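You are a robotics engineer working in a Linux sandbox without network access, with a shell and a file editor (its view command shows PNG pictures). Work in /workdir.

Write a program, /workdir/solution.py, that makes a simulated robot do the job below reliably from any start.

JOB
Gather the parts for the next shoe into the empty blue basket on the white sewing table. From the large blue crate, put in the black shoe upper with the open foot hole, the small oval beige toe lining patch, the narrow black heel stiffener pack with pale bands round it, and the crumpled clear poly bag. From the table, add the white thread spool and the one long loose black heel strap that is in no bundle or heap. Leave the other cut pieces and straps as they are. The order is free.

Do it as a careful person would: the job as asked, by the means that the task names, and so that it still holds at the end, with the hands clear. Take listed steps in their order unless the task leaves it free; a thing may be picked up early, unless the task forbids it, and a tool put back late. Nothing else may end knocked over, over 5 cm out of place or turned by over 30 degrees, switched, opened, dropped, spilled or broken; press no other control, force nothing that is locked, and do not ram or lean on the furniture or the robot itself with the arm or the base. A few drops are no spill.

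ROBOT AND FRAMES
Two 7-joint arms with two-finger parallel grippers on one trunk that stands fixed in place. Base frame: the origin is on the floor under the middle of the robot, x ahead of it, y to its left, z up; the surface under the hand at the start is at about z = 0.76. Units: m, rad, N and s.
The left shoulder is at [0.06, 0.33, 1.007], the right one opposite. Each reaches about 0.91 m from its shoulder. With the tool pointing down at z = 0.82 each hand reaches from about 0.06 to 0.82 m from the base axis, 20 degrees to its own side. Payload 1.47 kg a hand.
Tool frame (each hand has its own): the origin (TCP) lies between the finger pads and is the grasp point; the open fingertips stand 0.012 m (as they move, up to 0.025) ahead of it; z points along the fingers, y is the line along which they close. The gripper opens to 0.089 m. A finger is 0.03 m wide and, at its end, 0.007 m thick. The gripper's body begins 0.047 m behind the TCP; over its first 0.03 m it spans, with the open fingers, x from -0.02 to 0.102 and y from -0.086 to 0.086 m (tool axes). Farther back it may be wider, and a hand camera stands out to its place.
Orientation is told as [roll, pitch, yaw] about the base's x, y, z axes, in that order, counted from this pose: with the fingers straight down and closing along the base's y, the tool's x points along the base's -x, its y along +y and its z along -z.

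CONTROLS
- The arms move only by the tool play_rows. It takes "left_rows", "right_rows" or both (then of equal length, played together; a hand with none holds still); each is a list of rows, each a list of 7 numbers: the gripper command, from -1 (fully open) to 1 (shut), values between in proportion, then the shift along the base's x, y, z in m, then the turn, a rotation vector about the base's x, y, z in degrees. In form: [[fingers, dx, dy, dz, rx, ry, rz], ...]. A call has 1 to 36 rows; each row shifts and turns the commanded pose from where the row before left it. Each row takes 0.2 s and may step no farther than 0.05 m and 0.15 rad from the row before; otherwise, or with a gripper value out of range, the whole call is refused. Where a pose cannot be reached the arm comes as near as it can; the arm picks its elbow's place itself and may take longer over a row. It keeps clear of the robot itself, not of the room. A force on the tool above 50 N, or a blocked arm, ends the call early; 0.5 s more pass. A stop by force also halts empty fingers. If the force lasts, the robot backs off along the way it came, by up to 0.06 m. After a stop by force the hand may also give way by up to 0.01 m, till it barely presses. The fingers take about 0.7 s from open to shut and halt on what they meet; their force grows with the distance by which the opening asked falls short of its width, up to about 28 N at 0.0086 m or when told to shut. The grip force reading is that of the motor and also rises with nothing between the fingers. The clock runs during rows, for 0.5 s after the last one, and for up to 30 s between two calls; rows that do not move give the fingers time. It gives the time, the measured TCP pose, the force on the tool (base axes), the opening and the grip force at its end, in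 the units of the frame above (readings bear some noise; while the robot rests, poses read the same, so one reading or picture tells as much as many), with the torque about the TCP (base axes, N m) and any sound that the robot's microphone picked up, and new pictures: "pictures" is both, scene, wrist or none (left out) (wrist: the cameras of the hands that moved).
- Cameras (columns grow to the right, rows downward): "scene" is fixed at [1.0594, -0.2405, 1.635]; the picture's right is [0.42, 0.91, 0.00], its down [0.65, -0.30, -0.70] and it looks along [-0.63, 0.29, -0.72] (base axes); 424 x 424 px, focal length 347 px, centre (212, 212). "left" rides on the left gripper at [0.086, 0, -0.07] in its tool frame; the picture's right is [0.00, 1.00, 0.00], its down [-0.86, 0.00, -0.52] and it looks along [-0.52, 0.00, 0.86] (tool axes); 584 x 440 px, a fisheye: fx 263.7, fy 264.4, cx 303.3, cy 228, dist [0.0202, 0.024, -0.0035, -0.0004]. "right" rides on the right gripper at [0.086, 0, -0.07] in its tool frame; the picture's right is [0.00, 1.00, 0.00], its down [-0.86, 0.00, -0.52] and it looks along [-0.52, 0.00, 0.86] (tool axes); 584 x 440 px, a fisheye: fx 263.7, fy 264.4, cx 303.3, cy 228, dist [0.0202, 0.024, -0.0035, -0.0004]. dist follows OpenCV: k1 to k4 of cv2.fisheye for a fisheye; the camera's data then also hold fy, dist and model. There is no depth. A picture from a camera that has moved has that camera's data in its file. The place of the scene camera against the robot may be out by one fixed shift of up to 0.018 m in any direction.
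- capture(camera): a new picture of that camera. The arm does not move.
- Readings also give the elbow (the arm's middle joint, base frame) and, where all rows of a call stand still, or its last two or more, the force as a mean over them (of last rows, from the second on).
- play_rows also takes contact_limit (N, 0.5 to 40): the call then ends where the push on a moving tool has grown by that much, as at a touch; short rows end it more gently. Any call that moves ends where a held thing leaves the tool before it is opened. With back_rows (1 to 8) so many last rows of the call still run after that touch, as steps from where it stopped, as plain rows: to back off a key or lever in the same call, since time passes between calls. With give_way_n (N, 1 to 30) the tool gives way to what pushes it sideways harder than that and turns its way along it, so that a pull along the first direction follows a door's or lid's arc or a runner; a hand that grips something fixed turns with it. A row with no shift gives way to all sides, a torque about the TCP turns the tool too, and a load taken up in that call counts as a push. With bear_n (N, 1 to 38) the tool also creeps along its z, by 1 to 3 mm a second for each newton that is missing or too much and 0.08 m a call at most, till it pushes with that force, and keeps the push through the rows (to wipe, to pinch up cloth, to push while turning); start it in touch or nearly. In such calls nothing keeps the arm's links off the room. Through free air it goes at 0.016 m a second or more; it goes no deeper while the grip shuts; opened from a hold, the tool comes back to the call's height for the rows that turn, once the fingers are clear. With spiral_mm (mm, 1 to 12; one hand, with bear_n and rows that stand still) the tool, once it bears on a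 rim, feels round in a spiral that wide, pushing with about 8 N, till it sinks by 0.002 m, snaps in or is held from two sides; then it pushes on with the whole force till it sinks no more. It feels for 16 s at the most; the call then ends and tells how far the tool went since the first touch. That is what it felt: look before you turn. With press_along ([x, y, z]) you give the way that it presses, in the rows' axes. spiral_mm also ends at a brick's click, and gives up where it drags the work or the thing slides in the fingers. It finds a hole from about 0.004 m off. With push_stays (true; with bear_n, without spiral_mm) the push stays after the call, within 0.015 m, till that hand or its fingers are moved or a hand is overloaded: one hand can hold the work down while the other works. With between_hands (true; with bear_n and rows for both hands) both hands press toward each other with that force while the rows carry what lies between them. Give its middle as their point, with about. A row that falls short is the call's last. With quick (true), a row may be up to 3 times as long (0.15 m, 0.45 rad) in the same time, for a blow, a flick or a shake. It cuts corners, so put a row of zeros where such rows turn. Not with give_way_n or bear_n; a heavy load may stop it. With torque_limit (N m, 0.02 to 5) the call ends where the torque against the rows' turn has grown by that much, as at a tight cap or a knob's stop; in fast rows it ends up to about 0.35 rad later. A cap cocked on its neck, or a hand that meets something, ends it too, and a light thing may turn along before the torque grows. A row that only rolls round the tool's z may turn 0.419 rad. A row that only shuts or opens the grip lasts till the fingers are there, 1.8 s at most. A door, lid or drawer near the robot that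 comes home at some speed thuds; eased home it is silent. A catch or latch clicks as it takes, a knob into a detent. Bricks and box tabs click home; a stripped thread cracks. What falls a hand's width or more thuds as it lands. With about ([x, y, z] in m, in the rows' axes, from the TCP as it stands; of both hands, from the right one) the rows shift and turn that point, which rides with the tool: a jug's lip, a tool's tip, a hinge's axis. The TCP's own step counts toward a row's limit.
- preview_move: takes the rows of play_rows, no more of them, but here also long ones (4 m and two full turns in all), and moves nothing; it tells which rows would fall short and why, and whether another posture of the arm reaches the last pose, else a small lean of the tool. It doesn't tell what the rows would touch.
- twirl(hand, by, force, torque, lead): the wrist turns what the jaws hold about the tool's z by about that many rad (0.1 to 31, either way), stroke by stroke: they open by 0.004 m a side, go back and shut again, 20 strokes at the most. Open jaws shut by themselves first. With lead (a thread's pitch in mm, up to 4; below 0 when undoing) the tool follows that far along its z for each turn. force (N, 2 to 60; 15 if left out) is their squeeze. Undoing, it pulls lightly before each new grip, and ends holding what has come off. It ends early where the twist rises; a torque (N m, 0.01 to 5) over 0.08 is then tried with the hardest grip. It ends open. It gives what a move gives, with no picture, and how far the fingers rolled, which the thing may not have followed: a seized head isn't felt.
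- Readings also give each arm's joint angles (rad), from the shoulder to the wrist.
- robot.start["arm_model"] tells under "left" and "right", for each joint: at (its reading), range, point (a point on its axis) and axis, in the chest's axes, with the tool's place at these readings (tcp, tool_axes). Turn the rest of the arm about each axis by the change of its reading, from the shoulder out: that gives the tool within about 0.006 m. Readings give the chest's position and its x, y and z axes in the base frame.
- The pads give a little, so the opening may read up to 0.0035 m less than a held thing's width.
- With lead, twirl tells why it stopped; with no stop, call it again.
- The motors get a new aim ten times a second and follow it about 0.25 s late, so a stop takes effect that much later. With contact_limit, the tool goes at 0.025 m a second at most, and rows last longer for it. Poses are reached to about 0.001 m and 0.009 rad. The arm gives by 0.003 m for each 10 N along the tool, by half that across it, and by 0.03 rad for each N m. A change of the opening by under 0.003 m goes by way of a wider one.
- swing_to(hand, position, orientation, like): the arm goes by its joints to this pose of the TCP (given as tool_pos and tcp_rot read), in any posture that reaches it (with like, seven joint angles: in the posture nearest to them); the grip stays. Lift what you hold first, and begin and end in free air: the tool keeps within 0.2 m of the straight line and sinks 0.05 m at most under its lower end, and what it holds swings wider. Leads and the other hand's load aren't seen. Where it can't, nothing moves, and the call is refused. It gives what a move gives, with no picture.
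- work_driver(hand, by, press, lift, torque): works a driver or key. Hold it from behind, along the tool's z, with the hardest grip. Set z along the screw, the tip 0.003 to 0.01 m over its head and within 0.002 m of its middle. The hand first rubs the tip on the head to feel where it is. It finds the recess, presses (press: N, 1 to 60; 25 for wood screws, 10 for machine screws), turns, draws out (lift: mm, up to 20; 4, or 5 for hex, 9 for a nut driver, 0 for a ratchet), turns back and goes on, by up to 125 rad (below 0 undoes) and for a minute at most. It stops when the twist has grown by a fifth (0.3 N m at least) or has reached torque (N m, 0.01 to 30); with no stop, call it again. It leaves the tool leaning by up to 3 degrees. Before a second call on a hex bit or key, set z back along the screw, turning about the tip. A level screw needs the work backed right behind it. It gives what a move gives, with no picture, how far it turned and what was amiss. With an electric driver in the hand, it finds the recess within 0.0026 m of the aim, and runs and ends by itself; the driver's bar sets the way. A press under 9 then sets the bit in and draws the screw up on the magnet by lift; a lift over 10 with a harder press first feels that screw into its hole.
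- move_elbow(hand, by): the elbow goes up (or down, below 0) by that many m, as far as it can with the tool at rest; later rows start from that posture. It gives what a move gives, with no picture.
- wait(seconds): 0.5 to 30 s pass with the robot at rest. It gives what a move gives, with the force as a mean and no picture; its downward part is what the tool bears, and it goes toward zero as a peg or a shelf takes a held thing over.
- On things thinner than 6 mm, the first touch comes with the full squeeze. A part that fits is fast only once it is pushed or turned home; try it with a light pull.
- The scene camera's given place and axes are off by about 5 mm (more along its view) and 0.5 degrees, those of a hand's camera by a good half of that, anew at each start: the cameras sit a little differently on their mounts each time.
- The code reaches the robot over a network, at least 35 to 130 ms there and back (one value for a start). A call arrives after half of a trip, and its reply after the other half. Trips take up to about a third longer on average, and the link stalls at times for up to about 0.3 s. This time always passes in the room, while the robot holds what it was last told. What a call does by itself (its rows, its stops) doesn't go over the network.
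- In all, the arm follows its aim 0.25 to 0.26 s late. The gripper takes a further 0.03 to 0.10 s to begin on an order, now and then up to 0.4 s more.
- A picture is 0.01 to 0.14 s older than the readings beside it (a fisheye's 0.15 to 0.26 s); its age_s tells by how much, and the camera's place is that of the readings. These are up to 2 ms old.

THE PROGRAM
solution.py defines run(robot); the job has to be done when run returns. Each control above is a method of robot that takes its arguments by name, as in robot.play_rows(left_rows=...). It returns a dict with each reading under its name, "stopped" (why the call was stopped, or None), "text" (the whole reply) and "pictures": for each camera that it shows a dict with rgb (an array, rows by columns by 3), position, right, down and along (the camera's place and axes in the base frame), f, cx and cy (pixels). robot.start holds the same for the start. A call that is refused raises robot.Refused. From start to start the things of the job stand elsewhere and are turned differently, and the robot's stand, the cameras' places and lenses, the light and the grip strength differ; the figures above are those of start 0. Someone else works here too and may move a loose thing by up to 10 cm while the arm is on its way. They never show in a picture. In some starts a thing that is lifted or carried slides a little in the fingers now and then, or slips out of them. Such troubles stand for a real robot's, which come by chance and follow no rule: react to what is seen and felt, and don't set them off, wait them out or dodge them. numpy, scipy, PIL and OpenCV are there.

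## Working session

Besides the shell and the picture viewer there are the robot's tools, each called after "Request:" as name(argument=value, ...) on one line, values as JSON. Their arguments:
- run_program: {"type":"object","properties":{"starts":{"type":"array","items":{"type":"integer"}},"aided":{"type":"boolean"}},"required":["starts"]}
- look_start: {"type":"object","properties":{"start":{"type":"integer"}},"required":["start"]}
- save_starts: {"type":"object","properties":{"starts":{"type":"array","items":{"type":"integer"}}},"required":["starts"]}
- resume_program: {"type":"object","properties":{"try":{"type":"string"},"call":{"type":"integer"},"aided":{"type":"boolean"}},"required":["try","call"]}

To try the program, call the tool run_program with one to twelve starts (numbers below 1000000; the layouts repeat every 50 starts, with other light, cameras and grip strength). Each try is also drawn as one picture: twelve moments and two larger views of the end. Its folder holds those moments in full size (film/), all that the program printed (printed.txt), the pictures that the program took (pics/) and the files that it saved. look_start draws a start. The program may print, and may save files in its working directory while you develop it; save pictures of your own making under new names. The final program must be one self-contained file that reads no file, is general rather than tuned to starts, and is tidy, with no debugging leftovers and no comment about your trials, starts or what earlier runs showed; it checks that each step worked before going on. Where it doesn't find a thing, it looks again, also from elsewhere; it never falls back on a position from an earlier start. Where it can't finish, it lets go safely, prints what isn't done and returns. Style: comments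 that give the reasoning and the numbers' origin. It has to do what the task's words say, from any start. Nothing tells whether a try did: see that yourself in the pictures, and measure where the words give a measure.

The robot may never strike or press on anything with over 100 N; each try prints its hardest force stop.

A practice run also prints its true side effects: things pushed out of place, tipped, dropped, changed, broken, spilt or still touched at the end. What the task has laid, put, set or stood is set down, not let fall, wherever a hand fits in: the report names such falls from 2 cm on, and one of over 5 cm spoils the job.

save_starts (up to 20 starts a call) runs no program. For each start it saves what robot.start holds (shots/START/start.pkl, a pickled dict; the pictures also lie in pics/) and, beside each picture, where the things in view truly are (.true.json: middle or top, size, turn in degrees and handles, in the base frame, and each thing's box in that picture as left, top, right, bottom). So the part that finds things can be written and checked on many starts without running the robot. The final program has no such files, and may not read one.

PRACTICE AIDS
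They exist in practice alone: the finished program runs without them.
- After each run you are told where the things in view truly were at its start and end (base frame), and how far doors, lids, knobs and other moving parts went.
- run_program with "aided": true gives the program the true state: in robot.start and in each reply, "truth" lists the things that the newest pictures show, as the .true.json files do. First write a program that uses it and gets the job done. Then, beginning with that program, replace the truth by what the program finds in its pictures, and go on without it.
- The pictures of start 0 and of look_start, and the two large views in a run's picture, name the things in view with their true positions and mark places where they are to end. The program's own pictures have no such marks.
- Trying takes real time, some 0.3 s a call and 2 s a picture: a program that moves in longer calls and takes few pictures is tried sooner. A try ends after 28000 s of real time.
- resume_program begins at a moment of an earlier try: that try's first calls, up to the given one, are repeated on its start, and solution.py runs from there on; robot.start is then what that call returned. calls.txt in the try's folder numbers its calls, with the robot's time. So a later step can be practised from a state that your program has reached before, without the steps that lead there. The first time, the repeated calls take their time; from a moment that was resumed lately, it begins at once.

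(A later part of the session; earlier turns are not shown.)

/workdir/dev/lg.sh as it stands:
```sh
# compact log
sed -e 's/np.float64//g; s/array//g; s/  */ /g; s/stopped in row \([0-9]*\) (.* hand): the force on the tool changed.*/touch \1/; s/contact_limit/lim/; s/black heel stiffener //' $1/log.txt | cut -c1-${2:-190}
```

Request:
run_program(starts=[24,26,27,29,30,32,33,34])

```text
start 24: the program ran to its end; ended at 312 s after 146 calls; force stops 0; side effects: none; picture: runs/028_start24/film.png
truly, at the start (base frame, m): shoe upper middle [0.536, 0.503, 0.674]; blue basket middle [0.39, -0.155, 0.813], turned -168.0 degrees; toe lining patch middle [0.648, 0.294, 0.719]; black heel stiffener pack middle [0.679, 0.297, 0.689], turned -90.0 degrees; empty poly bag middle [0.78, 0.38, 0.676]; white thread spool middle [0.536, 0.129, 0.786], turned 128.0 degrees; long loose heel strap middle [0.616, 0.046, 0.761]; eye guard middle [0.673, -0.313, 0.988], turned to 0.0 degrees (shut 0.0, open 80.0); pre-tension knob middle [0.654, -0.377, 1.115], turned to 0.0 degrees (shut -60.0, open 60.0)
truly, at the end (base frame, m): shoe upper middle [0.412, -0.188, 0.776]; blue basket middle [0.39, -0.155, 0.813], turned -168.0 degrees; toe lining patch middle [0.402, -0.2, 0.77]; black heel stiffener pack middle [0.34, -0.114, 0.795], turned -77.0 degrees; empty poly bag middle [0.377, -0.21, 0.802]; white thread spool middle [0.483, -0.102, 0.79], turned 29.0 degrees; stitch length dial middle [0.66, -0.52, 1.112], turned to 0.0 degrees (shut -60.0, open 60.0); pre-tension knob middle [0.654, -0.377, 1.115], turned to 0.0 degrees (shut -60.0, open 60.0); cut quarter piece middle [0.71, 0.54, 0.662]; cut quarter piece middle [0.715, 0.53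, 0.66]; cut quarter piece middle [0.675, 0.55, 0.661]; presser lifter middle [0.633, -0.408, 1.034], turned to -0.0 degrees (shut 0.0, open 60.0); red basket middle [0.988, 0.424, 0.829], turned -27.0 degrees; thread tension knob middle [0.651, -0.378, 1.062], turned to 0.0 degrees (shut -60.0, open 60.0); cut quarter piece middle [0.69, 0.59, 0.664]; cut quarter piece middle [0.71, 0.6, 0.661]
truly, parts that move: eye guard turns from 0 (shut) to 80 (open) degrees: 0 at the start, 0 to 0 on the way, 0 at the end; pre-tension knob turns from -60 (shut) to 60 (open) degrees: 0 at the start, 0 to 0 on the way, 0 at the end; thread tension knob turns from -60 (shut) to 60 (open) degrees: 0 at the start, 0 to 0 on the way, 0 at the end; stitch length dial turns from -60 (shut) to 60 (open) degrees: 0 at the start, 0 to 0 on the way, 0 at the end; presser lifter turns from 0 (shut) to 60 (open) degrees: -0 at the start, -0 to -0 on the way, -0 at the end; green sew key slides from 0 (shut) to 2 (open) mm: -0 at the start, -0 to -0 on the way, -0 at the end; counter reset key slides from 0 (shut) to 2 (open) mm: -0 at the start, -0 to -0 on the way, -0 at the end; yellow lamp key slides from 0 (shut) to 2 (open) mm: -0 at the start, -0 to -0 on the way, -0 at the end
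All six parts are in the basket.
wall 897

start 26: the program ran to its end; ended at 384 s after 169 calls; force stops 0; side effects: none; picture: runs/028_start26/film.png
truly, at the start (base frame, m): shoe upper middle [0.536, 0.453, 0.674]; blue basket middle [0.353, -0.16, 0.813], turned 177.0 degrees; toe lining patch middle [0.648, 0.244, 0.719]; black heel stiffener pack middle [0.679, 0.247, 0.689], turned -90.0 degrees; empty poly bag middle [0.78, 0.33, 0.676]; white thread spool middle [0.594, 0.039, 0.786], turned -148.0 degrees; long loose heel strap middle [0.616, -0.004, 0.761]
truly, at the end (base frame, m): shoe upper middle [0.364, -0.208, 0.78]; blue basket middle [0.353, -0.16, 0.813], turned 177.0 degrees; toe lining patch middle [0.351, -0.214, 0.771]; black heel stiffener pack middle [0.318, -0.109, 0.794], turned -90.0 degrees; empty poly bag middle [0.31, -0.178, 0.809]; white thread spool middle [0.455, -0.13, 0.79], turned 132.0 degrees; long loose heel strap middle [0.29, -0.201, 0.767]; pre-tension knob middle [0.654, -0.427, 1.115], turned to 0.0 degrees (shut -60.0, open 60.0); cut quarter piece middle [0.71, 0.49, 0.662]; cut quarter piece middle [0.715, 0.48, 0.66]; cut quarter piece middle [0.675, 0.5, 0.661]; presser lifter middle [0.633, -0.458, 1.034], turned to -0.0 degrees (shut 0.0, open 60.0); thread tension knob middle [0.651, -0.428, 1.062], turned to 0.0 degrees (shut -60.0, open 60.0); red basket middle [0.988, 0.374, 0.829], turned -27.0 degrees; cut quarter piece middle [0.69, 0.54, 0.664]; cut quarter piece middle [0.71, 0.55, 0.661]
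truly, parts that move: pre-tension knob turns from -60 (shut) to 60 (open) degrees: 0 at the start, 0 to 0 on the way, 0 at the end; presser lifter turns from 0 (shut) to 60 (open) degrees: -0 at the start, -0 to -0 on the way, -0 at the end; stitch length dial turns from -60 (shut) to 60 (open) degrees: 0 at the start, 0 to 0 on the way, 0 at the end; thread tension knob turns from -60 (shut) to 60 (open) degrees: 0 at the start, 0 to 0 on the way, 0 at the end; green sew key slides from 0 (shut) to 2 (open) mm: -0 at the start, -0 to -0 on the way, -0 at the end; counter reset key slides from 0 (shut) to 2 (open) mm: -0 at the start, -0 to -0 on the way, -0 at the end; speed dial turns from -60 (shut) to 60 (open) degrees: -60 at the start, -60 to -60 on the way, -60 at the end; eye guard turns from 0 (shut) to 80 (open) degrees: 0 at the start, 0 to 0 on the way, 0 at the end
empty poly bag: a pose was out of reach
All six parts are in the basket.
wall 1260

start 27: the program ran to its end; ended at 288 s after 142 calls; force stops 0; side effects: none; picture: runs/028_start27/film.png
truly, at the start (base frame, m): shoe upper middle [0.536, 0.403, 0.674]; blue basket middle [0.349, -0.159, 0.813], turned -92.0 degrees; toe lining patch middle [0.648, 0.194, 0.719]; black heel stiffener pack middle [0.679, 0.197, 0.689], turned -90.0 degrees; empty poly bag middle [0.78, 0.28, 0.676]; white thread spool middle [0.705, -0.006, 0.786], turned -105.0 degrees; long loose heel strap middle [0.616, -0.054, 0.761]
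truly, at the end (base frame, m): shoe upper middle [0.389, -0.141, 0.779]; blue basket middle [0.349, -0.159, 0.813], turned -92.0 degrees; toe lining patch middle [0.4, -0.184, 0.771]; black heel stiffener pack middle [0.297, -0.115, 0.794], turned 175.0 degrees; empty poly bag middle [0.386, -0.116, 0.807]; white thread spool middle [0.316, -0.255, 0.79], turned -165.0 degrees; long loose heel strap middle [0.4, -0.116, 0.768]; pre-tension knob middle [0.654, -0.477, 1.115], turned to 0.0 degrees (shut -60.0, open 60.0); cut quarter piece middle [0.71, 0.44, 0.662]; cut quarter piece middle [0.715, 0.43, 0.66]; cut quarter piece middle [0.675, 0.45, 0.661]; presser lifter middle [0.633, -0.508, 1.034], turned to -0.0 degrees (shut 0.0, open 60.0); thread tension knob middle [0.651, -0.478, 1.062], turned to 0.0 degrees (shut -60.0, open 60.0); red basket middle [0.988, 0.324, 0.829], turned -27.0 degrees; cut quarter piece middle [0.69, 0.49, 0.664]; cut quarter piece middle [0.71, 0.5, 0.661]
truly, parts that move: pre-tension knob turns from -60 (shut) to 60 (open) degrees: 0 at the start, 0 to 0 on the way, 0 at the end; presser lifter turns from 0 (shut) to 60 (open) degrees: -0 at the start, -0 to -0 on the way, -0 at the end; thread tension knob turns from -60 (shut) to 60 (open) degrees: 0 at the start, 0 to 0 on the way, 0 at the end; stitch length dial turns from -60 (shut) to 60 (open) degrees: 0 at the start, 0 to 0 on the way, 0 at the end; eye guard turns from 0 (shut) to 80 (open) degrees: 0 at the start, 0 to 0 on the way, 0 at the end; green sew key slides from 0 (shut) to 2 (open) mm: -0 at the start, -0 to -0 on the way, -0 at the end; presser roller turns from 0 (shut) to 360 (open) degrees: 0 at the start, 0 to 0 on the way, 0 at the end; presser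 bar slides from 0 (shut) to 13 (open) mm: -0 at the start, -0 to -0 on the way, -0 at the end
All six parts are in the basket.
wall 796

start 29: the program ran to its end; ended at 327 s after 161 calls; force stops 0; side effects: none; picture: runs/028_start29/film.png
truly, at the start (base frame, m): shoe upper middle [0.536, 0.553, 0.674]; blue basket middle [0.421, -0.175, 0.813], turned 180.0 degrees; toe lining patch middle [0.648, 0.344, 0.719]; black heel stiffener pack middle [0.679, 0.347, 0.689], turned -90.0 degrees; empty poly bag middle [0.78, 0.43, 0.676]; white thread spool middle [0.576, 0.107, 0.788], turned 172.0 degrees; long loose heel strap middle [0.616, 0.096, 0.761]; eye guard middle [0.673, -0.263, 0.988], turned to 0.0 degrees (shut 0.0, open 80.0); pre-tension knob middle [0.654, -0.327, 1.115], turned to 0.0 degrees (shut -60.0, open 60.0); thread tension knob middle [0.651, -0.328, 1.062], turned to 0.0 degrees (shut -60.0, open 60.0); needle bar middle [0.722, -0.262, 1.016], slid to 0.0 (shut 0.0, open 0.032); presser bar middle [0.738, -0.254, 0.994], slid to -0.0 (shut 0.0, open 0.013); presser lifter middle [0.633, -0.358, 1.034], turned to -0.0 degrees (shut 0.0, open 60.0); presser roller middle [0.722, -0.256, 0.944], turned to 0.0 degrees (shut 0.0, open 360.0); banded heel strap middle [0.72, -0.043, 0.773]; bobbin slide plate middle [0.722, -0.3, 0.928], slid to 0.0 (shut 0.0, open 0.031)
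truly, at the end (base frame, m): shoe upper middle [0.445, -0.22, 0.782]; blue basket middle [0.421, -0.175, 0.813], turned 180.0 degrees; toe lining patch middle [0.433, -0.231, 0.771]; black heel stiffener pack middle [0.383, -0.137, 0.794], turned -89.0 degrees; empty poly bag middle [0.358, -0.213, 0.827]; white thread spool middle [0.51, -0.135, 0.79], turned 139.0 degrees; stitch length dial middle [0.66, -0.47, 1.112], turned to 0.0 degrees (shut -60.0, open 60.0); cut quarter piece middle [0.71, 0.59, 0.662]; cut quarter piece middle [0.715, 0.58, 0.66]; cut quarter piece middle [0.675, 0.6, 0.661]; green sew key middle [0.639, -0.551, 1.032], slid to -0.0 (shut 0.0, open 0.002); red basket middle [0.989, 0.474, 0.829], turned -27.0 degrees; counter reset key middle [0.639, -0.583, 1.032], slid to -0.0 (shut 0.0, open 0.002); cut quarter piece middle [0.69, 0.64, 0.664]; pre-tension knob middle [0.654, -0.327, 1.115], turned to 0.0 degrees (shut -60.0, open 60.0); presser lifter middle [0.633, -0.358, 1.034], turned to -0.0 degrees (shut 0.0, open 60.0)
truly, parts that move: eye guard turns from 0 (shut) to 80 (open) degrees: 0 at the start, 0 to 0 on the way, 0 at the end; pre-tension knob turns from -60 (shut) to 60 (open) degrees: 0 at the start, 0 to 0 on the way, 0 at the end; thread tension knob turns from -60 (shut) to 60 (open) degrees: 0 at the start, 0 to 0 on the way, 0 at the end; needle bar slides from 0 (shut) to 32 (open) mm: 0 at the start, 0 to 0 on the way, 0 at the end; presser bar slides from 0 (shut) to 13 (open) mm: -0 at the start, -0 to -0 on the way, -0 at the end; presser lifter turns from 0 (shut) to 60 (open) degrees: -0 at the start, -0 to -0 on the way, -0 at the end; presser roller turns from 0 (shut) to 360 (open) degrees: 0 at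 the start, 0 to 0 on the way, 0 at the end; bobbin slide plate slides from 0 (shut) to 31 (open) mm: 0 at the start, 0 to 0 on the way, 0 at the end
white thread spool: the fingers are empty
All six parts are in the basket.
wall 838

start 30: the program ran to its end; ended at 313 s after 157 calls; force stops 0; side effects: none; picture: runs/028_start30/film.png
truly, at the start (base frame, m): shoe upper middle [0.536, 0.453, 0.674]; blue basket middle [0.335, -0.115, 0.813], turned -76.0 degrees; toe lining patch middle [0.648, 0.244, 0.719]; black heel stiffener pack middle [0.679, 0.247, 0.689], turned -90.0 degrees; empty poly bag middle [0.78, 0.33, 0.676]; white thread spool middle [0.592, 0.063, 0.786], turned 153.0 degrees; long loose heel strap middle [0.616, -0.004, 0.761]; eye guard middle [0.673, -0.363, 0.988], turned to 0.0 degrees (shut 0.0, open 80.0); pink-lined heel strap middle [0.732, -0.069, 0.778]; pink-lined heel strap middle [0.732, -0.051, 0.773]; pink-lined heel strap middle [0.735, -0.053, 0.776]; pink-lined heel strap middle [0.735, -0.066, 0.773]; banded heel strap middle [0.733, -0.051, 0.767]; banded heel strap middle [0.743, -0.065, 0.776]; pink-lined heel strap middle [0.742, -0.081, 0.778]; pink-lined heel strap middle [0.729, -0.053, 0.762]
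truly, at the end (base frame, m): shoe upper middle [0.378, -0.085, 0.779]; blue basket middle [0.335, -0.115, 0.813], turned -76.0 degrees; toe lining patch middle [0.398, -0.119, 0.77]; black heel stiffener pack middle [0.295, -0.095, 0.795], turned -167.0 degrees; empty poly bag middle [0.347, -0.073, 0.825]; white thread spool middle [0.324, -0.22, 0.79], turned -125.0 degrees; cut quarter piece middle [0.71, 0.49, 0.662]; pre-tension knob middle [0.654, -0.427, 1.115], turned to 0.0 degrees (shut -60.0, open 60.0); cut quarter piece middle [0.715, 0.48, 0.66]; cut quarter piece middle [0.675, 0.5, 0.661]; presser lifter middle [0.633, -0.458, 1.034], turned to -0.0 degrees (shut 0.0, open 60.0); red basket middle [0.988, 0.374, 0.829], turned -27.0 degrees; thread tension knob middle [0.651, -0.428, 1.062], turned to 0.0 degrees (shut -60.0, open 60.0); cut quarter piece middle [0.69, 0.54, 0.664]; cut quarter piece middle [0.71, 0.55, 0.661]; black insole board pack middle [0.626, 0.45, 0.617], turned -90.0 degrees
truly, parts that move: eye guard turns from 0 (shut) to 80 (open) degrees: 0 at the start, 0 to 0 on the way, 0 at the end; thread tension knob turns from -60 (shut) to 60 (open) degrees: 0 at the start, 0 to 0 on the way, 0 at the end; pre-tension knob turns from -60 (shut) to 60 (open) degrees: 0 at the start, 0 to 0 on the way, 0 at the end; presser lifter turns from 0 (shut) to 60 (open) degrees: -0 at the start, -0 to -0 on the way, -0 at the end; presser roller turns from 0 (shut) to 360 (open) degrees: 0 at the start, 0 to 0 on the way, 0 at the end
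white thread spool: the fingers are empty
All six parts are in the basket.
wall 813

start 32: the program ran to its end; ended at 357 s after 175 calls; force stops 1, the hardest at 50 N; side effects: none; picture: runs/028_start32/film.png
truly, at the start (base frame, m): shoe upper middle [0.536, 0.503, 0.674]; blue basket middle [0.369, -0.148, 0.813], turned 53.0 degrees; toe lining patch middle [0.648, 0.294, 0.719]; black heel stiffener pack middle [0.679, 0.297, 0.689], turned -90.0 degrees; empty poly bag middle [0.78, 0.38, 0.676]; white thread spool middle [0.711, 0.111, 0.786], turned 136.0 degrees; long loose heel strap middle [0.616, 0.046, 0.761]; eye guard middle [0.673, -0.313, 0.988], turned to 0.0 degrees (shut 0.0, open 80.0); thread tension knob middle [0.651, -0.378, 1.062], turned to 0.0 degrees (shut -60.0, open 60.0); pre-tension knob middle [0.654, -0.377, 1.115], turned to 0.0 degrees (shut -60.0, open 60.0); needle bar middle [0.722, -0.312, 1.016], slid to 0.0 (shut 0.0, open 0.032)
truly, at the end (base frame, m): shoe upper middle [0.415, -0.159, 0.776]; blue basket middle [0.369, -0.149, 0.813], turned 53.0 degrees; toe lining patch middle [0.399, -0.192, 0.768]; black heel stiffener pack middle [0.359, -0.094, 0.795], turned 143.0 degrees; empty poly bag middle [0.421, -0.121, 0.824]; white thread spool middle [0.278, -0.204, 0.79], turned 101.0 degrees; cut quarter piece middle [0.71, 0.54, 0.662]; cut quarter piece middle [0.715, 0.53, 0.66]; cut quarter piece middle [0.675, 0.55, 0.661]; stitch length dial middle [0.66, -0.52, 1.112], turned to 0.0 degrees (shut -60.0, open 60.0); pre-tension knob middle [0.654, -0.377, 1.115], turned to 0.0 degrees (shut -60.0, open 60.0); presser lifter middle [0.633, -0.408, 1.034], turned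 to -0.0 degrees (shut 0.0, open 60.0); red basket middle [0.989, 0.424, 0.829], turned -27.0 degrees; cut quarter piece middle [0.69, 0.59, 0.664]; thread tension knob middle [0.651, -0.378, 1.062], turned to 0.0 degrees (shut -60.0, open 60.0); cut quarter piece middle [0.71, 0.6, 0.661]
truly, parts that move: eye guard turns from 0 (shut) to 80 (open) degrees: 0 at the start, 0 to 0 on the way, 0 at the end; thread tension knob turns from -60 (shut) to 60 (open) degrees: 0 at the start, 0 to 0 on the way, 0 at the end; pre-tension knob turns from -60 (shut) to 60 (open) degrees: 0 at the start, 0 to 0 on the way, 0 at the end; needle bar slides from 0 (shut) to 32 (open) mm: 0 at the start, 0 to 0 on the way, 0 at the end; stitch length dial turns from -60 (shut) to 60 (open) degrees: 0 at the start, 0 to 0 on the way, 0 at the end; presser lifter turns from 0 (shut) to 60 (open) degrees: -0 at the start, -0 to -0 on the way, -0 at the end; green sew key slides from 0 (shut) to 2 (open) mm: -0 at the start, -0 to -0 on the way, -0 at the end; counter reset key slides from 0 (shut) to 2 (open) mm: -0 at the start, -0 to -0 on the way, -0 at the end
white thread spool: the fingers are empty
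black heel stiffener pack: stopped in row 5 (left hand): the held thing left the tool; the commanded pose is now the measured one
black heel stiffener pack: stopped in row 5 (left hand): the held thing left the tool; the commanded pose is now the measured one
All six parts are in the basket.
wall 888

start 33: the program ran to its end; ended at 290 s after 146 calls; force stops 0; side effects: none; picture: runs/028_start33/film.png
truly, at the start (base frame, m): shoe upper middle [0.536, 0.454, 0.674]; blue basket middle [0.367, -0.269, 0.813], turned 123.0 degrees; toe lining patch middle [0.648, 0.244, 0.719]; black heel stiffener pack middle [0.679, 0.247, 0.689], turned -90.0 degrees; empty poly bag middle [0.78, 0.33, 0.676]; white thread spool middle [0.563, 0.044, 0.786], turned -175.0 degrees; long loose heel strap middle [0.616, -0.004, 0.761]
truly, at the end (base frame, m): shoe upper middle [0.335, -0.307, 0.777]; blue basket middle [0.367, -0.269, 0.813], turned 123.0 degrees; toe lining patch middle [0.322, -0.302, 0.769]; black heel stiffener pack middle [0.376, -0.221, 0.795], turned -145.0 degrees; empty poly bag middle [0.314, -0.249, 0.807]; white thread spool middle [0.445, -0.324, 0.79], turned -174.0 degrees; stitch length dial middle [0.66, -0.57, 1.112], turned to 0.0 degrees (shut -60.0, open 60.0); cut quarter piece middle [0.71, 0.49, 0.662]; cut quarter piece middle [0.715, 0.48, 0.66]; cut quarter piece middle [0.675, 0.5, 0.661]; red basket middle [0.988, 0.374, 0.829], turned -27.0 degrees; cut quarter piece middle [0.69, 0.54, 0.664]; green sew key middle [0.639, -0.651, 1.032], slid to -0.0 (shut 0.0, open 0.002); counter reset key middle [0.639, -0.683, 1.032], slid to -0.0 (shut 0.0, open 0.002); cut quarter piece middle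 [0.71, 0.55, 0.661]; pre-tension knob middle [0.654, -0.427, 1.115], turned to 0.0 degrees (shut -60.0, open 60.0)
truly, parts that move: stitch length dial turns from -60 (shut) to 60 (open) degrees: 0 at the start, 0 to 0 on the way, 0 at the end; green sew key slides from 0 (shut) to 2 (open) mm: -0 at the start, -0 to -0 on the way, -0 at the end; counter reset key slides from 0 (shut) to 2 (open) mm: -0 at the start, -0 to -0 on the way, -0 at the end; presser lifter turns from 0 (shut) to 60 (open) degrees: -0 at the start, -0 to -0 on the way, -0 at the end; yellow lamp key slides from 0 (shut) to 2 (open) mm: -0 at the start, -0 to -0 on the way, -0 at the end; thread tension knob turns from -60 (shut) to 60 (open) degrees: 0 at the start, 0 to 0 on the way, 0 at the end; speed dial turns from -60 (shut) to 60 (open) degrees: -60 at the start, -60 to -60 on the way, -60 at the end; winder shaft turns from 0 (shut) to 360 (open) degrees: 0 at the start, 0 to 0 on the way, 0 at the end
All six parts are in the basket.
wall 828

start 34: the program ran to its end; ended at 299 s after 145 calls; force stops 0; side effects: none; picture: runs/028_start34/film.png
truly, at the start (base frame, m): shoe upper middle [0.536, 0.453, 0.674]; blue basket middle [0.333, -0.232, 0.813], turned -97.0 degrees; toe lining patch middle [0.648, 0.244, 0.719]; black heel stiffener pack middle [0.679, 0.247, 0.689], turned -90.0 degrees; empty poly bag middle [0.78, 0.33, 0.676]; white thread spool middle [0.586, -0.057, 0.786], turned 107.0 degrees; long loose heel strap middle [0.616, -0.004, 0.761]; eye guard middle [0.673, -0.363, 0.988], turned to 0.0 degrees (shut 0.0, open 80.0); pre-tension knob middle [0.654, -0.427, 1.115], turned to 0.0 degrees (shut -60.0, open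 60.0); needle bar middle [0.722, -0.362, 1.016], slid to 0.0 (shut 0.0, open 0.032); thread tension knob middle [0.651, -0.428, 1.062], turned to 0.0 degrees (shut -60.0, open 60.0); presser bar middle [0.738, -0.354, 0.994], slid to -0.0 (shut 0.0, open 0.013); presser roller middle [0.722, -0.356, 0.944], turned to 0.0 degrees (shut 0.0, open 360.0); presser lifter middle [0.633, -0.458, 1.034], turned to -0.0 degrees (shut 0.0, open 60.0); pink-lined heel strap middle [0.732, -0.069, 0.778]
truly, at the end (base frame, m): shoe upper middle [0.382, -0.216, 0.777]; blue basket middle [0.333, -0.231, 0.813], turned -97.0 degrees; toe lining patch middle [0.386, -0.254, 0.77]; black heel stiffener pack middle [0.306, -0.182, 0.795], turned 173.0 degrees; empty poly bag middle [0.366, -0.195, 0.825]; white thread spool middle [0.289, -0.329, 0.79], turned 126.0 degrees; long loose heel strap middle [0.396, -0.186, 0.767]; cut quarter piece middle [0.71, 0.49, 0.662]; cut quarter piece middle [0.715, 0.48, 0.66]; cut quarter piece middle [0.675, 0.5, 0.661]; stitch length dial middle [0.66, -0.57, 1.112], turned to 0.0 degrees (shut -60.0, open 60.0); red basket middle [0.988, 0.374, 0.829], turned -27.0 degrees; cut quarter piece middle [0.69, 0.54, 0.664]; pre-tension knob middle [0.654, -0.427, 1.115], turned to 0.0 degrees (shut -60.0, open 60.0); presser lifter middle [0.633, -0.458, 1.034], turned to -0.0 degrees (shut 0.0, open 60.0); cut quarter piece middle [0.71, 0.55, 0.661]
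truly, parts that move: eye guard turns from 0 (shut) to 80 (open) degrees: 0 at the start, 0 to 0 on the way, 0 at the end; pre-tension knob turns from -60 (shut) to 60 (open) degrees: 0 at the start, 0 to 0 on the way, 0 at the end; needle bar slides from 0 (shut) to 32 (open) mm: 0 at the start, 0 to 0 on the way, 0 at the end; thread tension knob turns from -60 (shut) to 60 (open) degrees: 0 at the start, 0 to 0 on the way, 0 at the end; presser bar slides from 0 (shut) to 13 (open) mm: -0 at the start, -0 to -0 on the way, -0 at the end; presser roller turns from 0 (shut) to 360 (open) degrees: 0 at the start, 0 to 0 on the way, 0 at the end; presser lifter turns from 0 (shut) to 60 (open) degrees: -0 at the start, -0 to -0 on the way, -0 at the end; stitch length dial turns from -60 (shut) to 60 (open) degrees: 0 at the start, 0 to 0 on the way, 0 at the end
All six parts are in the basket.
wall 840
```

```bash
cd /workdir; for s in 29 30 32; do echo "--- $s"; sh dev/lg.sh runs/028_start$s 175 | awk '/== search search white/{c++} c>=1' | head -34; done
```

```text
--- 29
== search search white thread spool
10 23.8 swin l 0 [0.6343 0.1134 1.0003] [ -0. 10. -180.] F [-0.1, -0.2, 0.3] gap 0.0888 0.1 q [ 0.5 0.3 -0.1 1.6 -0. 1.1 0.4] 
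11 24.5 play l 1 [0.6345 0.1138 0.9956] [ 0. 10. -180.] F [-0.4, 1.1, 0.3] gap 0.0888 0.1 q [ 0.5 0.3 -0.1 1.6 -0. 1.1 0.4] 
12 25.3 play l 1 {'pictures': 'wrist'} [0.6345 0.1138 0.9954] [ 0. 10. -180.] F [0.4, 0.0, 0.1] gap 0.0888 0.0 q [ 0.5 0.3 -0.1 1.6 -0. 1.1 0.4] 
 FIND white thread spool (([0.5774, 0.1061]), 0, 0.041, 0.041, 0.76, False) {'spool': 0.96} true None
13 28.6 swin l 0 [0.5771 0.1057 0.9999] [ 0. -8. 140.] F [-0.3, 0.4, -0.2] gap 0.0888 0.1 q [ 0.5 0.4 -0. 1.3 -0. 1.5 -0.3] 
14 29.5 play l 2 [0.5784 0.1051 0.9216] [ 0. -8. 140.] F [-0.7, 0.4, 0.6] gap 0.0888 0.1 q [ 0.4 0.5 -0. 1.5 -0. 1.3 -0.3] 
15 30.3 play l 1 {'pictures': 'wrist'} [0.5781 0.1052 0.9213] [ 0. -8. 140.] F [-0.7, 0.2, -0.8] gap 0.0888 0.0 q [ 0.4 0.5 -0. 1.5 -0. 1.3 -0.3] 
 FIND white thread spool (([0.5754, 0.1072]), 0, 0.041, 0.041, 0.76, False) {'spool': 0.961} true None
16 32.8 play l 5 [0.5753 0.1076 0.844 ] [ 0. -8. 140.] F [-0.3, 0.1, -0.5] gap 0.0749 0.0 q [ 0.4 0.5 -0. 1.6 -0. 1.1 -0.3] 
17 35.5 play l 11 {'lim': 4} [0.5751 0.1077 0.7915] [ 0. -8. 140.] F [0.2, 0.1, 0.2] gap 0.0749 0.1 q [ 0.4 0.6 -0. 1.7 -0. 1. -0.3] 
18 36.7 play l 1 [0.5751 0.1076 0.7919] [ 0. -8. 140.] F [-0.4, 0.5, 0.1] gap 0.0416 28.2 q [ 0.4 0.6 -0. 1.7 -0. 1. -0.3] 
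19 38.4 play l 5 [0.5761 0.1073 0.852 ] [ 0. -8. 140.] F [0.7, 0.0, -0.4] gap 0.0 16.9 q [ 0.4 0.5 -0. 1.6 -0. 1.1 -0.3] 
== recover recover white thread spool
20 40.3 play l 4 [0.5765 0.107 0.8515] [ 0. -8. 140.] F [0.9, 0.6, 0.6] gap 0.0753 0.0 q [ 0.4 0.5 -0. 1.6 -0. 1.1 -0.3] 
21 42.0 play l 6 [0.5761 0.1079 0.9998] [ 0. -8. 140.] F [0.1, -0.4, -0.6] gap 0.0753 0.1 q [ 0.4 0.4 -0. 1.4 -0. 1.5 -0.3] 
== look_in_basket check
22 43.9 swin l 0 [0.2618 0.0445 1.0798] [ 0. 0. 125.] F [-0.5, 0.4, -0.3] gap 0.0753 0.1 q [ 0.9 -0.4 0. 2.1 0. 1.4 -0. ] 
23 45.4 swin l 0 [ 0.3957 -0.1414 1.033 ] [ -0. 21. 125.] F [-0.1, 0.2, 0.3] gap 0.0753 0.0 q [ 0.9 0.1 0.1 1.9 -0. 0.8 0. ] 
24 46.3 play l 1 {'pictures': 'wrist'} [ 0.3955 -0.1411 1.0334] [ -0. 21. 125.] F [-0.4, -0.9, -0.1] gap 0.0889 0.1 q [ 0.9 0.1 0.1 1.9 -0. 0.8 0. ] 
 BASKET [ 0.4207 -0.1778] 0.1 {'basket': 0.66} true None {'black': 0.0, 'beige': 0.0, 'pale': 0.0}
== approach close white thread spool
== search search white thread spool
25 49.1 swin l 0 [0.3875 0.2069 1.0801] [ 0. 0. 160.] F [-0.3, -0.6, -0.7] gap 0.0889 0.1 q [ 0.4 -0.4 0. 2.1 0. 1.4 0. ] 
26 51.5 swin l 0 [0.6346 0.1142 1.0004] [ 0. 10. -180.] F [-0.5, -0.6, -0.3] gap 0.0889 0.2 q [ 0.5 0.3 -0.1 1.5 -0. 1.1 0.4] 
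27 52.2 play l 1 [0.6355 0.1138 0.9963] [ 0. 10. 180.] F [0.1, 0.3, 0.3] gap 0.0889 0.1 q [ 0.5 0.4 -0.1 1.6 -0. 1.1 0.4] 
28 53.0 play l 1 {'pictures': 'wrist'} [0.6354 0.1139 0.9965] [ 0. 10. 180.] F [0.5, -0.5, -0.5] gap 0.0889 0.1 q [ 0.5 0.4 -0.1 1.6 -0. 1.1 0.4] 
 FIND white thread spool (([0.6069, 0.114 ]), 0, 0.041, 0.041, 0.76, False) {'spool': 0.949} true None
29 55.4 swin l 0 [0.6071 0.1145 1.0004] [ -0. -8. -180.] F [0.3, 0.2, -0.3] gap 0.0889 0.0 q [0.3 0.5 0. 1.2 0. 1.5 0.4] 
30 56.5 play l 2 [0.6078 0.1123 0.922 ] [ -0. -8. -180.] F [-0.6, -0.2, -0.3] gap 0.0889 0.1 q [0.3 0.6 0. 1.4 0. 1.3 0.4] 
31 57.3 play l 1 {'pictures': 'wrist'} [0.6079 0.1123 0.9222] [ -0. -8. -180.] F [-0.4, -0.5, -0.6] gap 0.0889 0.0 q [0.3 0.6 0. 1.4 0. 1.3 0.4] 
 FIND white thread spool (([0.6048, 0.115 ]), 0, 0.041, 0.041, 0.76, False) {'spool': 0.954} true None
32 60.5 play l 8 [0.6039 0.1153 0.8453] [ 0. -8. 160.] F [-0.2, 0.1, -0.7] gap 0.0748 0.1 q [ 0.3 0.6 0.1 1.5 -0. 1.2 0.1] 
33 63.2 play l 11 {'lim': 4} [0.6048 0.1157 0.792 ] [ 0. -8. 160.] F [0.2, 0.1, 0.7] gap 0.0748 0.1 q [ 0.3 0.7 0.1 1.5 -0. 1. 0.1] 
--- 30
== search search white thread spool
10 22.6 swin l 0 [0.3663 0.1611 1.0801] [ -0. 0. 151.] F [0.3, 0.4, 0.0] gap 0.0887 0.1 q [ 0.5 -0.4 0. 2.1 0. 1.4 -0. ] 
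11 24.4 swin l 0 [0.628 0.0176 0.9997] [ -0. 10. -180.] F [-0.4, 0.0, 0.3] gap 0.0887 0.0 q [ 0.6 0.5 -0.2 1.3 -0. 1.2 0.5] 
12 25.2 play l 1 [0.6274 0.018 0.9962] [ 0. 10. -180.] F [-0.5, -0.8, 0.2] gap 0.0887 0.0 q [ 0.7 0.5 -0.2 1.3 -0. 1.2 0.5] 
13 26.0 play l 1 {'pictures': 'wrist'} [0.6275 0.0179 0.9957] [ 0. 10. -180.] F [0.4, -0.3, -0.7] gap 0.0887 0.1 q [ 0.6 0.5 -0.2 1.4 -0. 1.1 0.5] 
 FIND white thread spool (([0.5927, 0.0642]), 0, 0.041, 0.041, 0.76, False) {'spool': 0.967} true None
14 29.7 swin l 0 [0.5924 0.0636 1. ] [ 0. 0. 160.] F [0.5, -0.3, 0.2] gap 0.0887 0.0 q [0.5 0.4 0. 1.4 0. 1.3 0.1] 
15 30.6 play l 2 [0.5928 0.0642 0.9232] [ 0. 0. 160.] F [0.1, -0.1, 0.8] gap 0.0887 0.0 q [0.5 0.5 0. 1.6 0. 1.1 0.1] 
16 31.4 play l 1 {'pictures': 'wrist'} [0.5928 0.0645 0.9224] [ 0. 0. 160.] F [0.5, 0.1, -0.4] gap 0.0887 0.2 q [0.5 0.5 0. 1.6 0. 1.1 0.1] 
 FIND white thread spool (([0.5926, 0.0632]), 0, 0.041, 0.041, 0.76, False) {'spool': 0.973} true None
17 33.8 play l 5 [0.5935 0.0631 0.8452] [ 0. 0. 160.] F [0.1, 0.1, 1.0] gap 0.0749 0.0 q [ 0.5 0.5 0. 1.7 -0. 0.9 0.1] 
18 36.6 play l 11 {'lim': 4} [0.5922 0.063 0.7917] [ 0. 0. 160.] F [0.0, -0.5, -0.2] gap 0.0749 0.0 q [ 0.5 0.6 0. 1.7 -0. 0.8 0.1] 
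19 38.0 play l 1 [0.5923 0.063 0.7917] [ 0. 0. 160.] F [0.2, 0.4, 0.2] gap 0.0 20.3 q [ 0.5 0.6 0. 1.7 -0. 0.8 0.1] 
== recover recover white thread spool
20 40.0 play l 4 [0.5923 0.063 0.7917] [ 0. 0. 160.] F [-0.6, 0.4, 0.4] gap 0.0754 0.1 q [ 0.5 0.6 0. 1.7 -0. 0.8 0.1] 
21 42.4 play l 9 [0.5928 0.0633 0.9993] [ 0. 0. 160.] F [-0.7, 0.0, -0.1] gap 0.0754 0.0 q [ 0.4 0.4 0. 1.4 -0. 1.3 0.1] 
== look_in_basket check
22 44.3 swin l 0 [0.3725 0.1737 1.0801] [ 0. 0. 153.] F [0.0, -0.2, -0.7] gap 0.0754 0.1 q [ 0.4 -0.4 0. 2.1 0. 1.4 -0. ] 
23 45.8 swin l 0 [ 0.3117 -0.0786 1.0331] [ -0. 21. 122.] F [0.0, -0.7, -0.3] gap 0.0754 0.0 q [ 1. -0.3 -0. 2.3 -0. 0.8 0. ] 
24 46.8 play l 1 {'pictures': 'wrist'} [ 0.3116 -0.0788 1.0332] [ -0. 21. 121.] F [0.5, 0.7, -0.7] gap 0.0886 0.2 q [ 1. -0.3 -0. 2.3 -0. 0.8 0. ] 
 BASKET [ 0.3355 -0.1155] 102.8 {'basket': 0.62} true None {'black': 0.0, 'beige': 0.0, 'pale': 0.0}
== approach close white thread spool
== search search white thread spool
25 49.3 swin l 0 [0.6278 0.0188 0.9997] [ 0. 10. -180.] F [0.4, -0.8, 0.0] gap 0.0886 0.0 q [ 0.7 0.5 -0.2 1.3 0. 1.2 0.5] 
26 50.1 play l 1 [0.6265 0.0177 0.9954] [ 0. 10. -180.] F [-0.2, 0.2, 0.4] gap 0.0886 0.1 q [ 0.7 0.5 -0.2 1.4 0. 1.1 0.5] 
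27 50.9 play l 1 {'pictures': 'wrist'} [0.6265 0.0178 0.9954] [ 0. 10. -180.] F [-0.1, 0.2, 0.7] gap 0.0886 0.0 q [ 0.7 0.5 -0.2 1.4 0. 1.1 0.5] 
 FIND white thread spool (([0.5193, 0.0781]), 0, 0.041, 0.041, 0.76, False) {'spool': 0.907} true None
28 53.5 swin l 0 [0.5193 0.0784 1. ] [ 0. 0. -160.] F [0.3, -0.4, -0.3] gap 0.0886 0.0 q [ 0.6 0.2 -0.1 1.8 0. 1.2 0.8] 
29 54.4 play l 2 [0.5189 0.0782 0.9219] [ -0. 0. -160.] F [0.6, -0.2, 0.6] gap 0.0886 0.0 q [ 0.6 0.2 -0.1 1.9 0. 1. 0.8] 
30 55.2 play l 1 {'pictures': 'wrist'} [0.5189 0.0784 0.9215] [ -0. 0. -160.] F [-0.7, 0.1, 0.1] gap 0.0886 0.0 q [ 0.6 0.2 -0.1 1.9 0. 1. 0.8] 
 FIND white thread spool (([0.5173, 0.0766]), 0, 0.041, 0.041, 0.76, False) {'spool': 0.976} true None
31 58.5 play l 9 [0.5165 0.0761 0.8448] [ -0. -8. 180.] F [0.2, 0.3, 0.6] gap 0.0746 0.1 q [ 0.5 0.4 -0. 1.9 0.1 1. 0.4] 
32 61.3 play l 11 {'lim': 4} [0.5173 0.0766 0.7918] [ 0. -8. -180.] F [-0.2, 0.8, 0.2] gap 0.0746 0.0 q [ 0.5 0.5 -0. 1.9 0.1 0.9 0.4] 
33 63.0 play l 1 [0.5173 0.0766 0.7917] [ 0. -8. -180.] F [-0.1, 0.3, 1.0] gap 0.04 27.7 q [ 0.5 0.5 -0. 1.9 0.1 0.9 0.4] 
--- 32
== search search white thread spool
9 19.4 swin l 0 [0.63 0.0702 0.9999] [ 0. 10. -180.] F [-0.4, -0.2, 0.0] gap 0.0886 0.1 q [ 0.5 0.4 -0.1 1.5 -0. 1.1 0.5] 
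10 20.9 play l 1 [0.6297 0.0686 0.9963] [ 0. 10. 180.] F [-0.8, 0.4, 0.1] gap 0.0886 0.1 q [ 0.5 0.4 -0.1 1.5 -0. 1.1 0.5] 
11 21.8 play l 1 {'pictures': 'wrist'} [0.6298 0.0686 0.9963] [ 0. 10. 180.] F [0.9, 0.3, 0.6] gap 0.0886 0.1 q [ 0.5 0.4 -0.1 1.5 -0. 1.1 0.5] 
 FIND white thread spool (([0.7114, 0.113 ]), 0, 0.041, 0.041, 0.76, False) {'spool': 0.908} true None
12 25.4 swin l 0 [0.7114 0.1128 1.0002] [ 10. -14. -123.] F [-0.1, -0.6, -0.1] gap 0.0886 0.1 q [0.1 0.8 0.2 0.9 0.1 1.4 1.3] 
13 26.5 play l 2 [0.7113 0.1139 0.9214] [ 4. -15. -121.] F [0.1, 1.2, -1.3] gap 0.0886 0.1 q [0.1 0.9 0.2 0.9 0.1 1.4 1.3] 
14 27.2 play l 1 {'pictures': 'wrist'} [0.7119 0.1138 0.9223] [ 4. -15. -121.] F [-1.3, -0.7, -0.5] gap 0.0886 0.0 q [0.1 0.9 0.2 0.9 0.1 1.4 1.3] 
 FIND white thread spool (([0.7115, 0.1096]), 0, 0.041, 0.041, 0.76, False) {'spool': 0.948} true None
15 29.7 play l 5 [0.7116 0.1105 0.8442] [ -0. -16. -120.] F [-0.6, 0.1, -0.1] gap 0.0746 0.1 q [0.1 1. 0.2 0.8 0.1 1.4 1.3] 
16 32.5 play l 11 {'lim': 4} [0.7118 0.109 0.7923] [ 0. -16. -120.] F [-1.1, -0.6, 0.0] gap 0.0746 0.1 q [0.2 1.1 0.2 0.9 0.1 1.3 1.3] 
17 34.1 play l 1 [0.7118 0.1091 0.7919] [ -0. -16. -120.] F [0.3, -1.2, -0.3] gap 0.0407 27.5 q [0.2 1.1 0.2 0.9 0.1 1.3 1.3] 
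18 35.8 play l 5 [0.711 0.1098 0.851 ] [ -0. -16. -120.] F [0.6, -0.3, -0.6] gap 0.0407 27.9 q [0.2 1. 0.2 0.8 0.1 1.4 1.3] 
19 39.8 play l 16 [ 0.2752 -0.202 0.9232] [ 0. -16. -160.] F [-0.1, 0.5, -1.0] gap 0.04 26.6 q [0.6 0.5 0.5 1.6 0.1 1.1 1.5] 
== watch_basket watch
20 40.6 play r 1 {'pictures': 'wrist'} [ 0.3174 -0.4671 1.2229] [ -0. -25. 81.] F [0.7, 0.2, 0.4] gap 0.0886 0.1 q [-2.3 -0.7 0.8 1.6 0.7 2.4 0.5] 
 BASKET [ 0.3695 -0.148 ] 53.2 {'watch': 0.58} true None {'black': 0.0001, 'beige': 0.0, 'pale': 0.0}
21 43.0 play l 4 [ 0.278 -0.2039 0.835 ] [ 0. -16. -160.] F [0.8, 0.2, 6.0] gap 0.0171 28.3 q [0.7 0.6 0.5 1.7 0. 0.9 1.4] 
22 43.9 play l 14 {'lim': 2} [ 0.2778 -0.2031 0.8351] [ 0. -16. -160.] F [0.4, -0.4, 0.8] gap 0.0171 27.8 q [0.7 0.6 0.5 1.7 0. 0.9 1.4] touch 2
== recover recover white thread spool
23 45.9 play l 4 [ 0.2769 -0.2025 0.8348] [ -0. -16. -160.] F [-0.1, 1.2, -0.3] gap 0.0755 0.0 q [0.7 0.6 0.5 1.7 0. 0.9 1.4] 
24 47.9 play l 7 [ 0.2758 -0.202 1.0008] [ -0. -16. -160.] F [-0.6, -0.6, -0.2] gap 0.0755 0.0 q [0.7 0.4 0.5 1.5 0.1 1.3 1.5] 
== look_in_basket check
25 50.3 swin l 0 [ 0.3458 -0.1106 1.0333] [ -0. 22. 123.] F [0.5, -0.1, 0.1] gap 0.0755 0.0 q [ 0.8 -0.1 0.1 2.1 0. 0.8 -0. ] 
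26 51.6 play l 1 {'pictures': 'wrist'} [ 0.3457 -0.1108 1.0334] [ -0. 22. 123.] F [0.2, 0.4, 0.2] gap 0.0888 0.0 q [ 0.8 -0.1 0.1 2.1 0. 0.8 -0. ] 
 BASKET [ 0.3693 -0.1486] 53.6 {'basket': 0.67} true None {'black': 0.0001, 'beige': 0.0, 'pale': 0.0023}
== approach close long loose heel strap
== search search long loose heel strap
27 54.4 swin l 0 [0.3786 0.1836 1.08 ] [ 0. 0. 156.] F [-1.1, 0.3, -0.3] gap 0.0888 0.1 q [ 0.4 -0.4 0. 2.1 0. 1.4 0. ] 
28 56.9 swin l 0 [0.6299 0.0691 1.0001] [ 0. 10. -180.] F [0.0, 0.1, 0.3] gap 0.0888 0.1 q [ 0.5 0.4 -0.1 1.5 -0. 1.1 0.5] 
29 57.6 play l 1 [0.6296 0.0693 0.9959] [ 0. 10. -180.] F [-0.6, -0.6, -0.2] gap 0.0888 0.0 q [ 0.5 0.4 -0.1 1.5 -0. 1.1 0.5] 
30 58.4 play l 1 {'pictures': 'wrist'} [0.6296 0.0693 0.9961] [ 0. 10. -180.] F [-0.5, -0.6, 0.6] gap 0.0888 0.1 q [ 0.5 0.4 -0.1 1.5 -0. 1.1 0.5] 
 FIND long loose heel strap (([0.6153, 0.047 ]), -173, 0.161, 0.02, 0.76, False) {'strap': 1.0} true None
31 61.6 swin l 0 [0.6153 0.0473 1.0003] [ 0. 0. 97.] F [-0.1, 0.0, 0.3] gap 0.0888 0.0 q [ 0.4 0.5 0.1 1.2 -0. 1.4 -1. ] 
```

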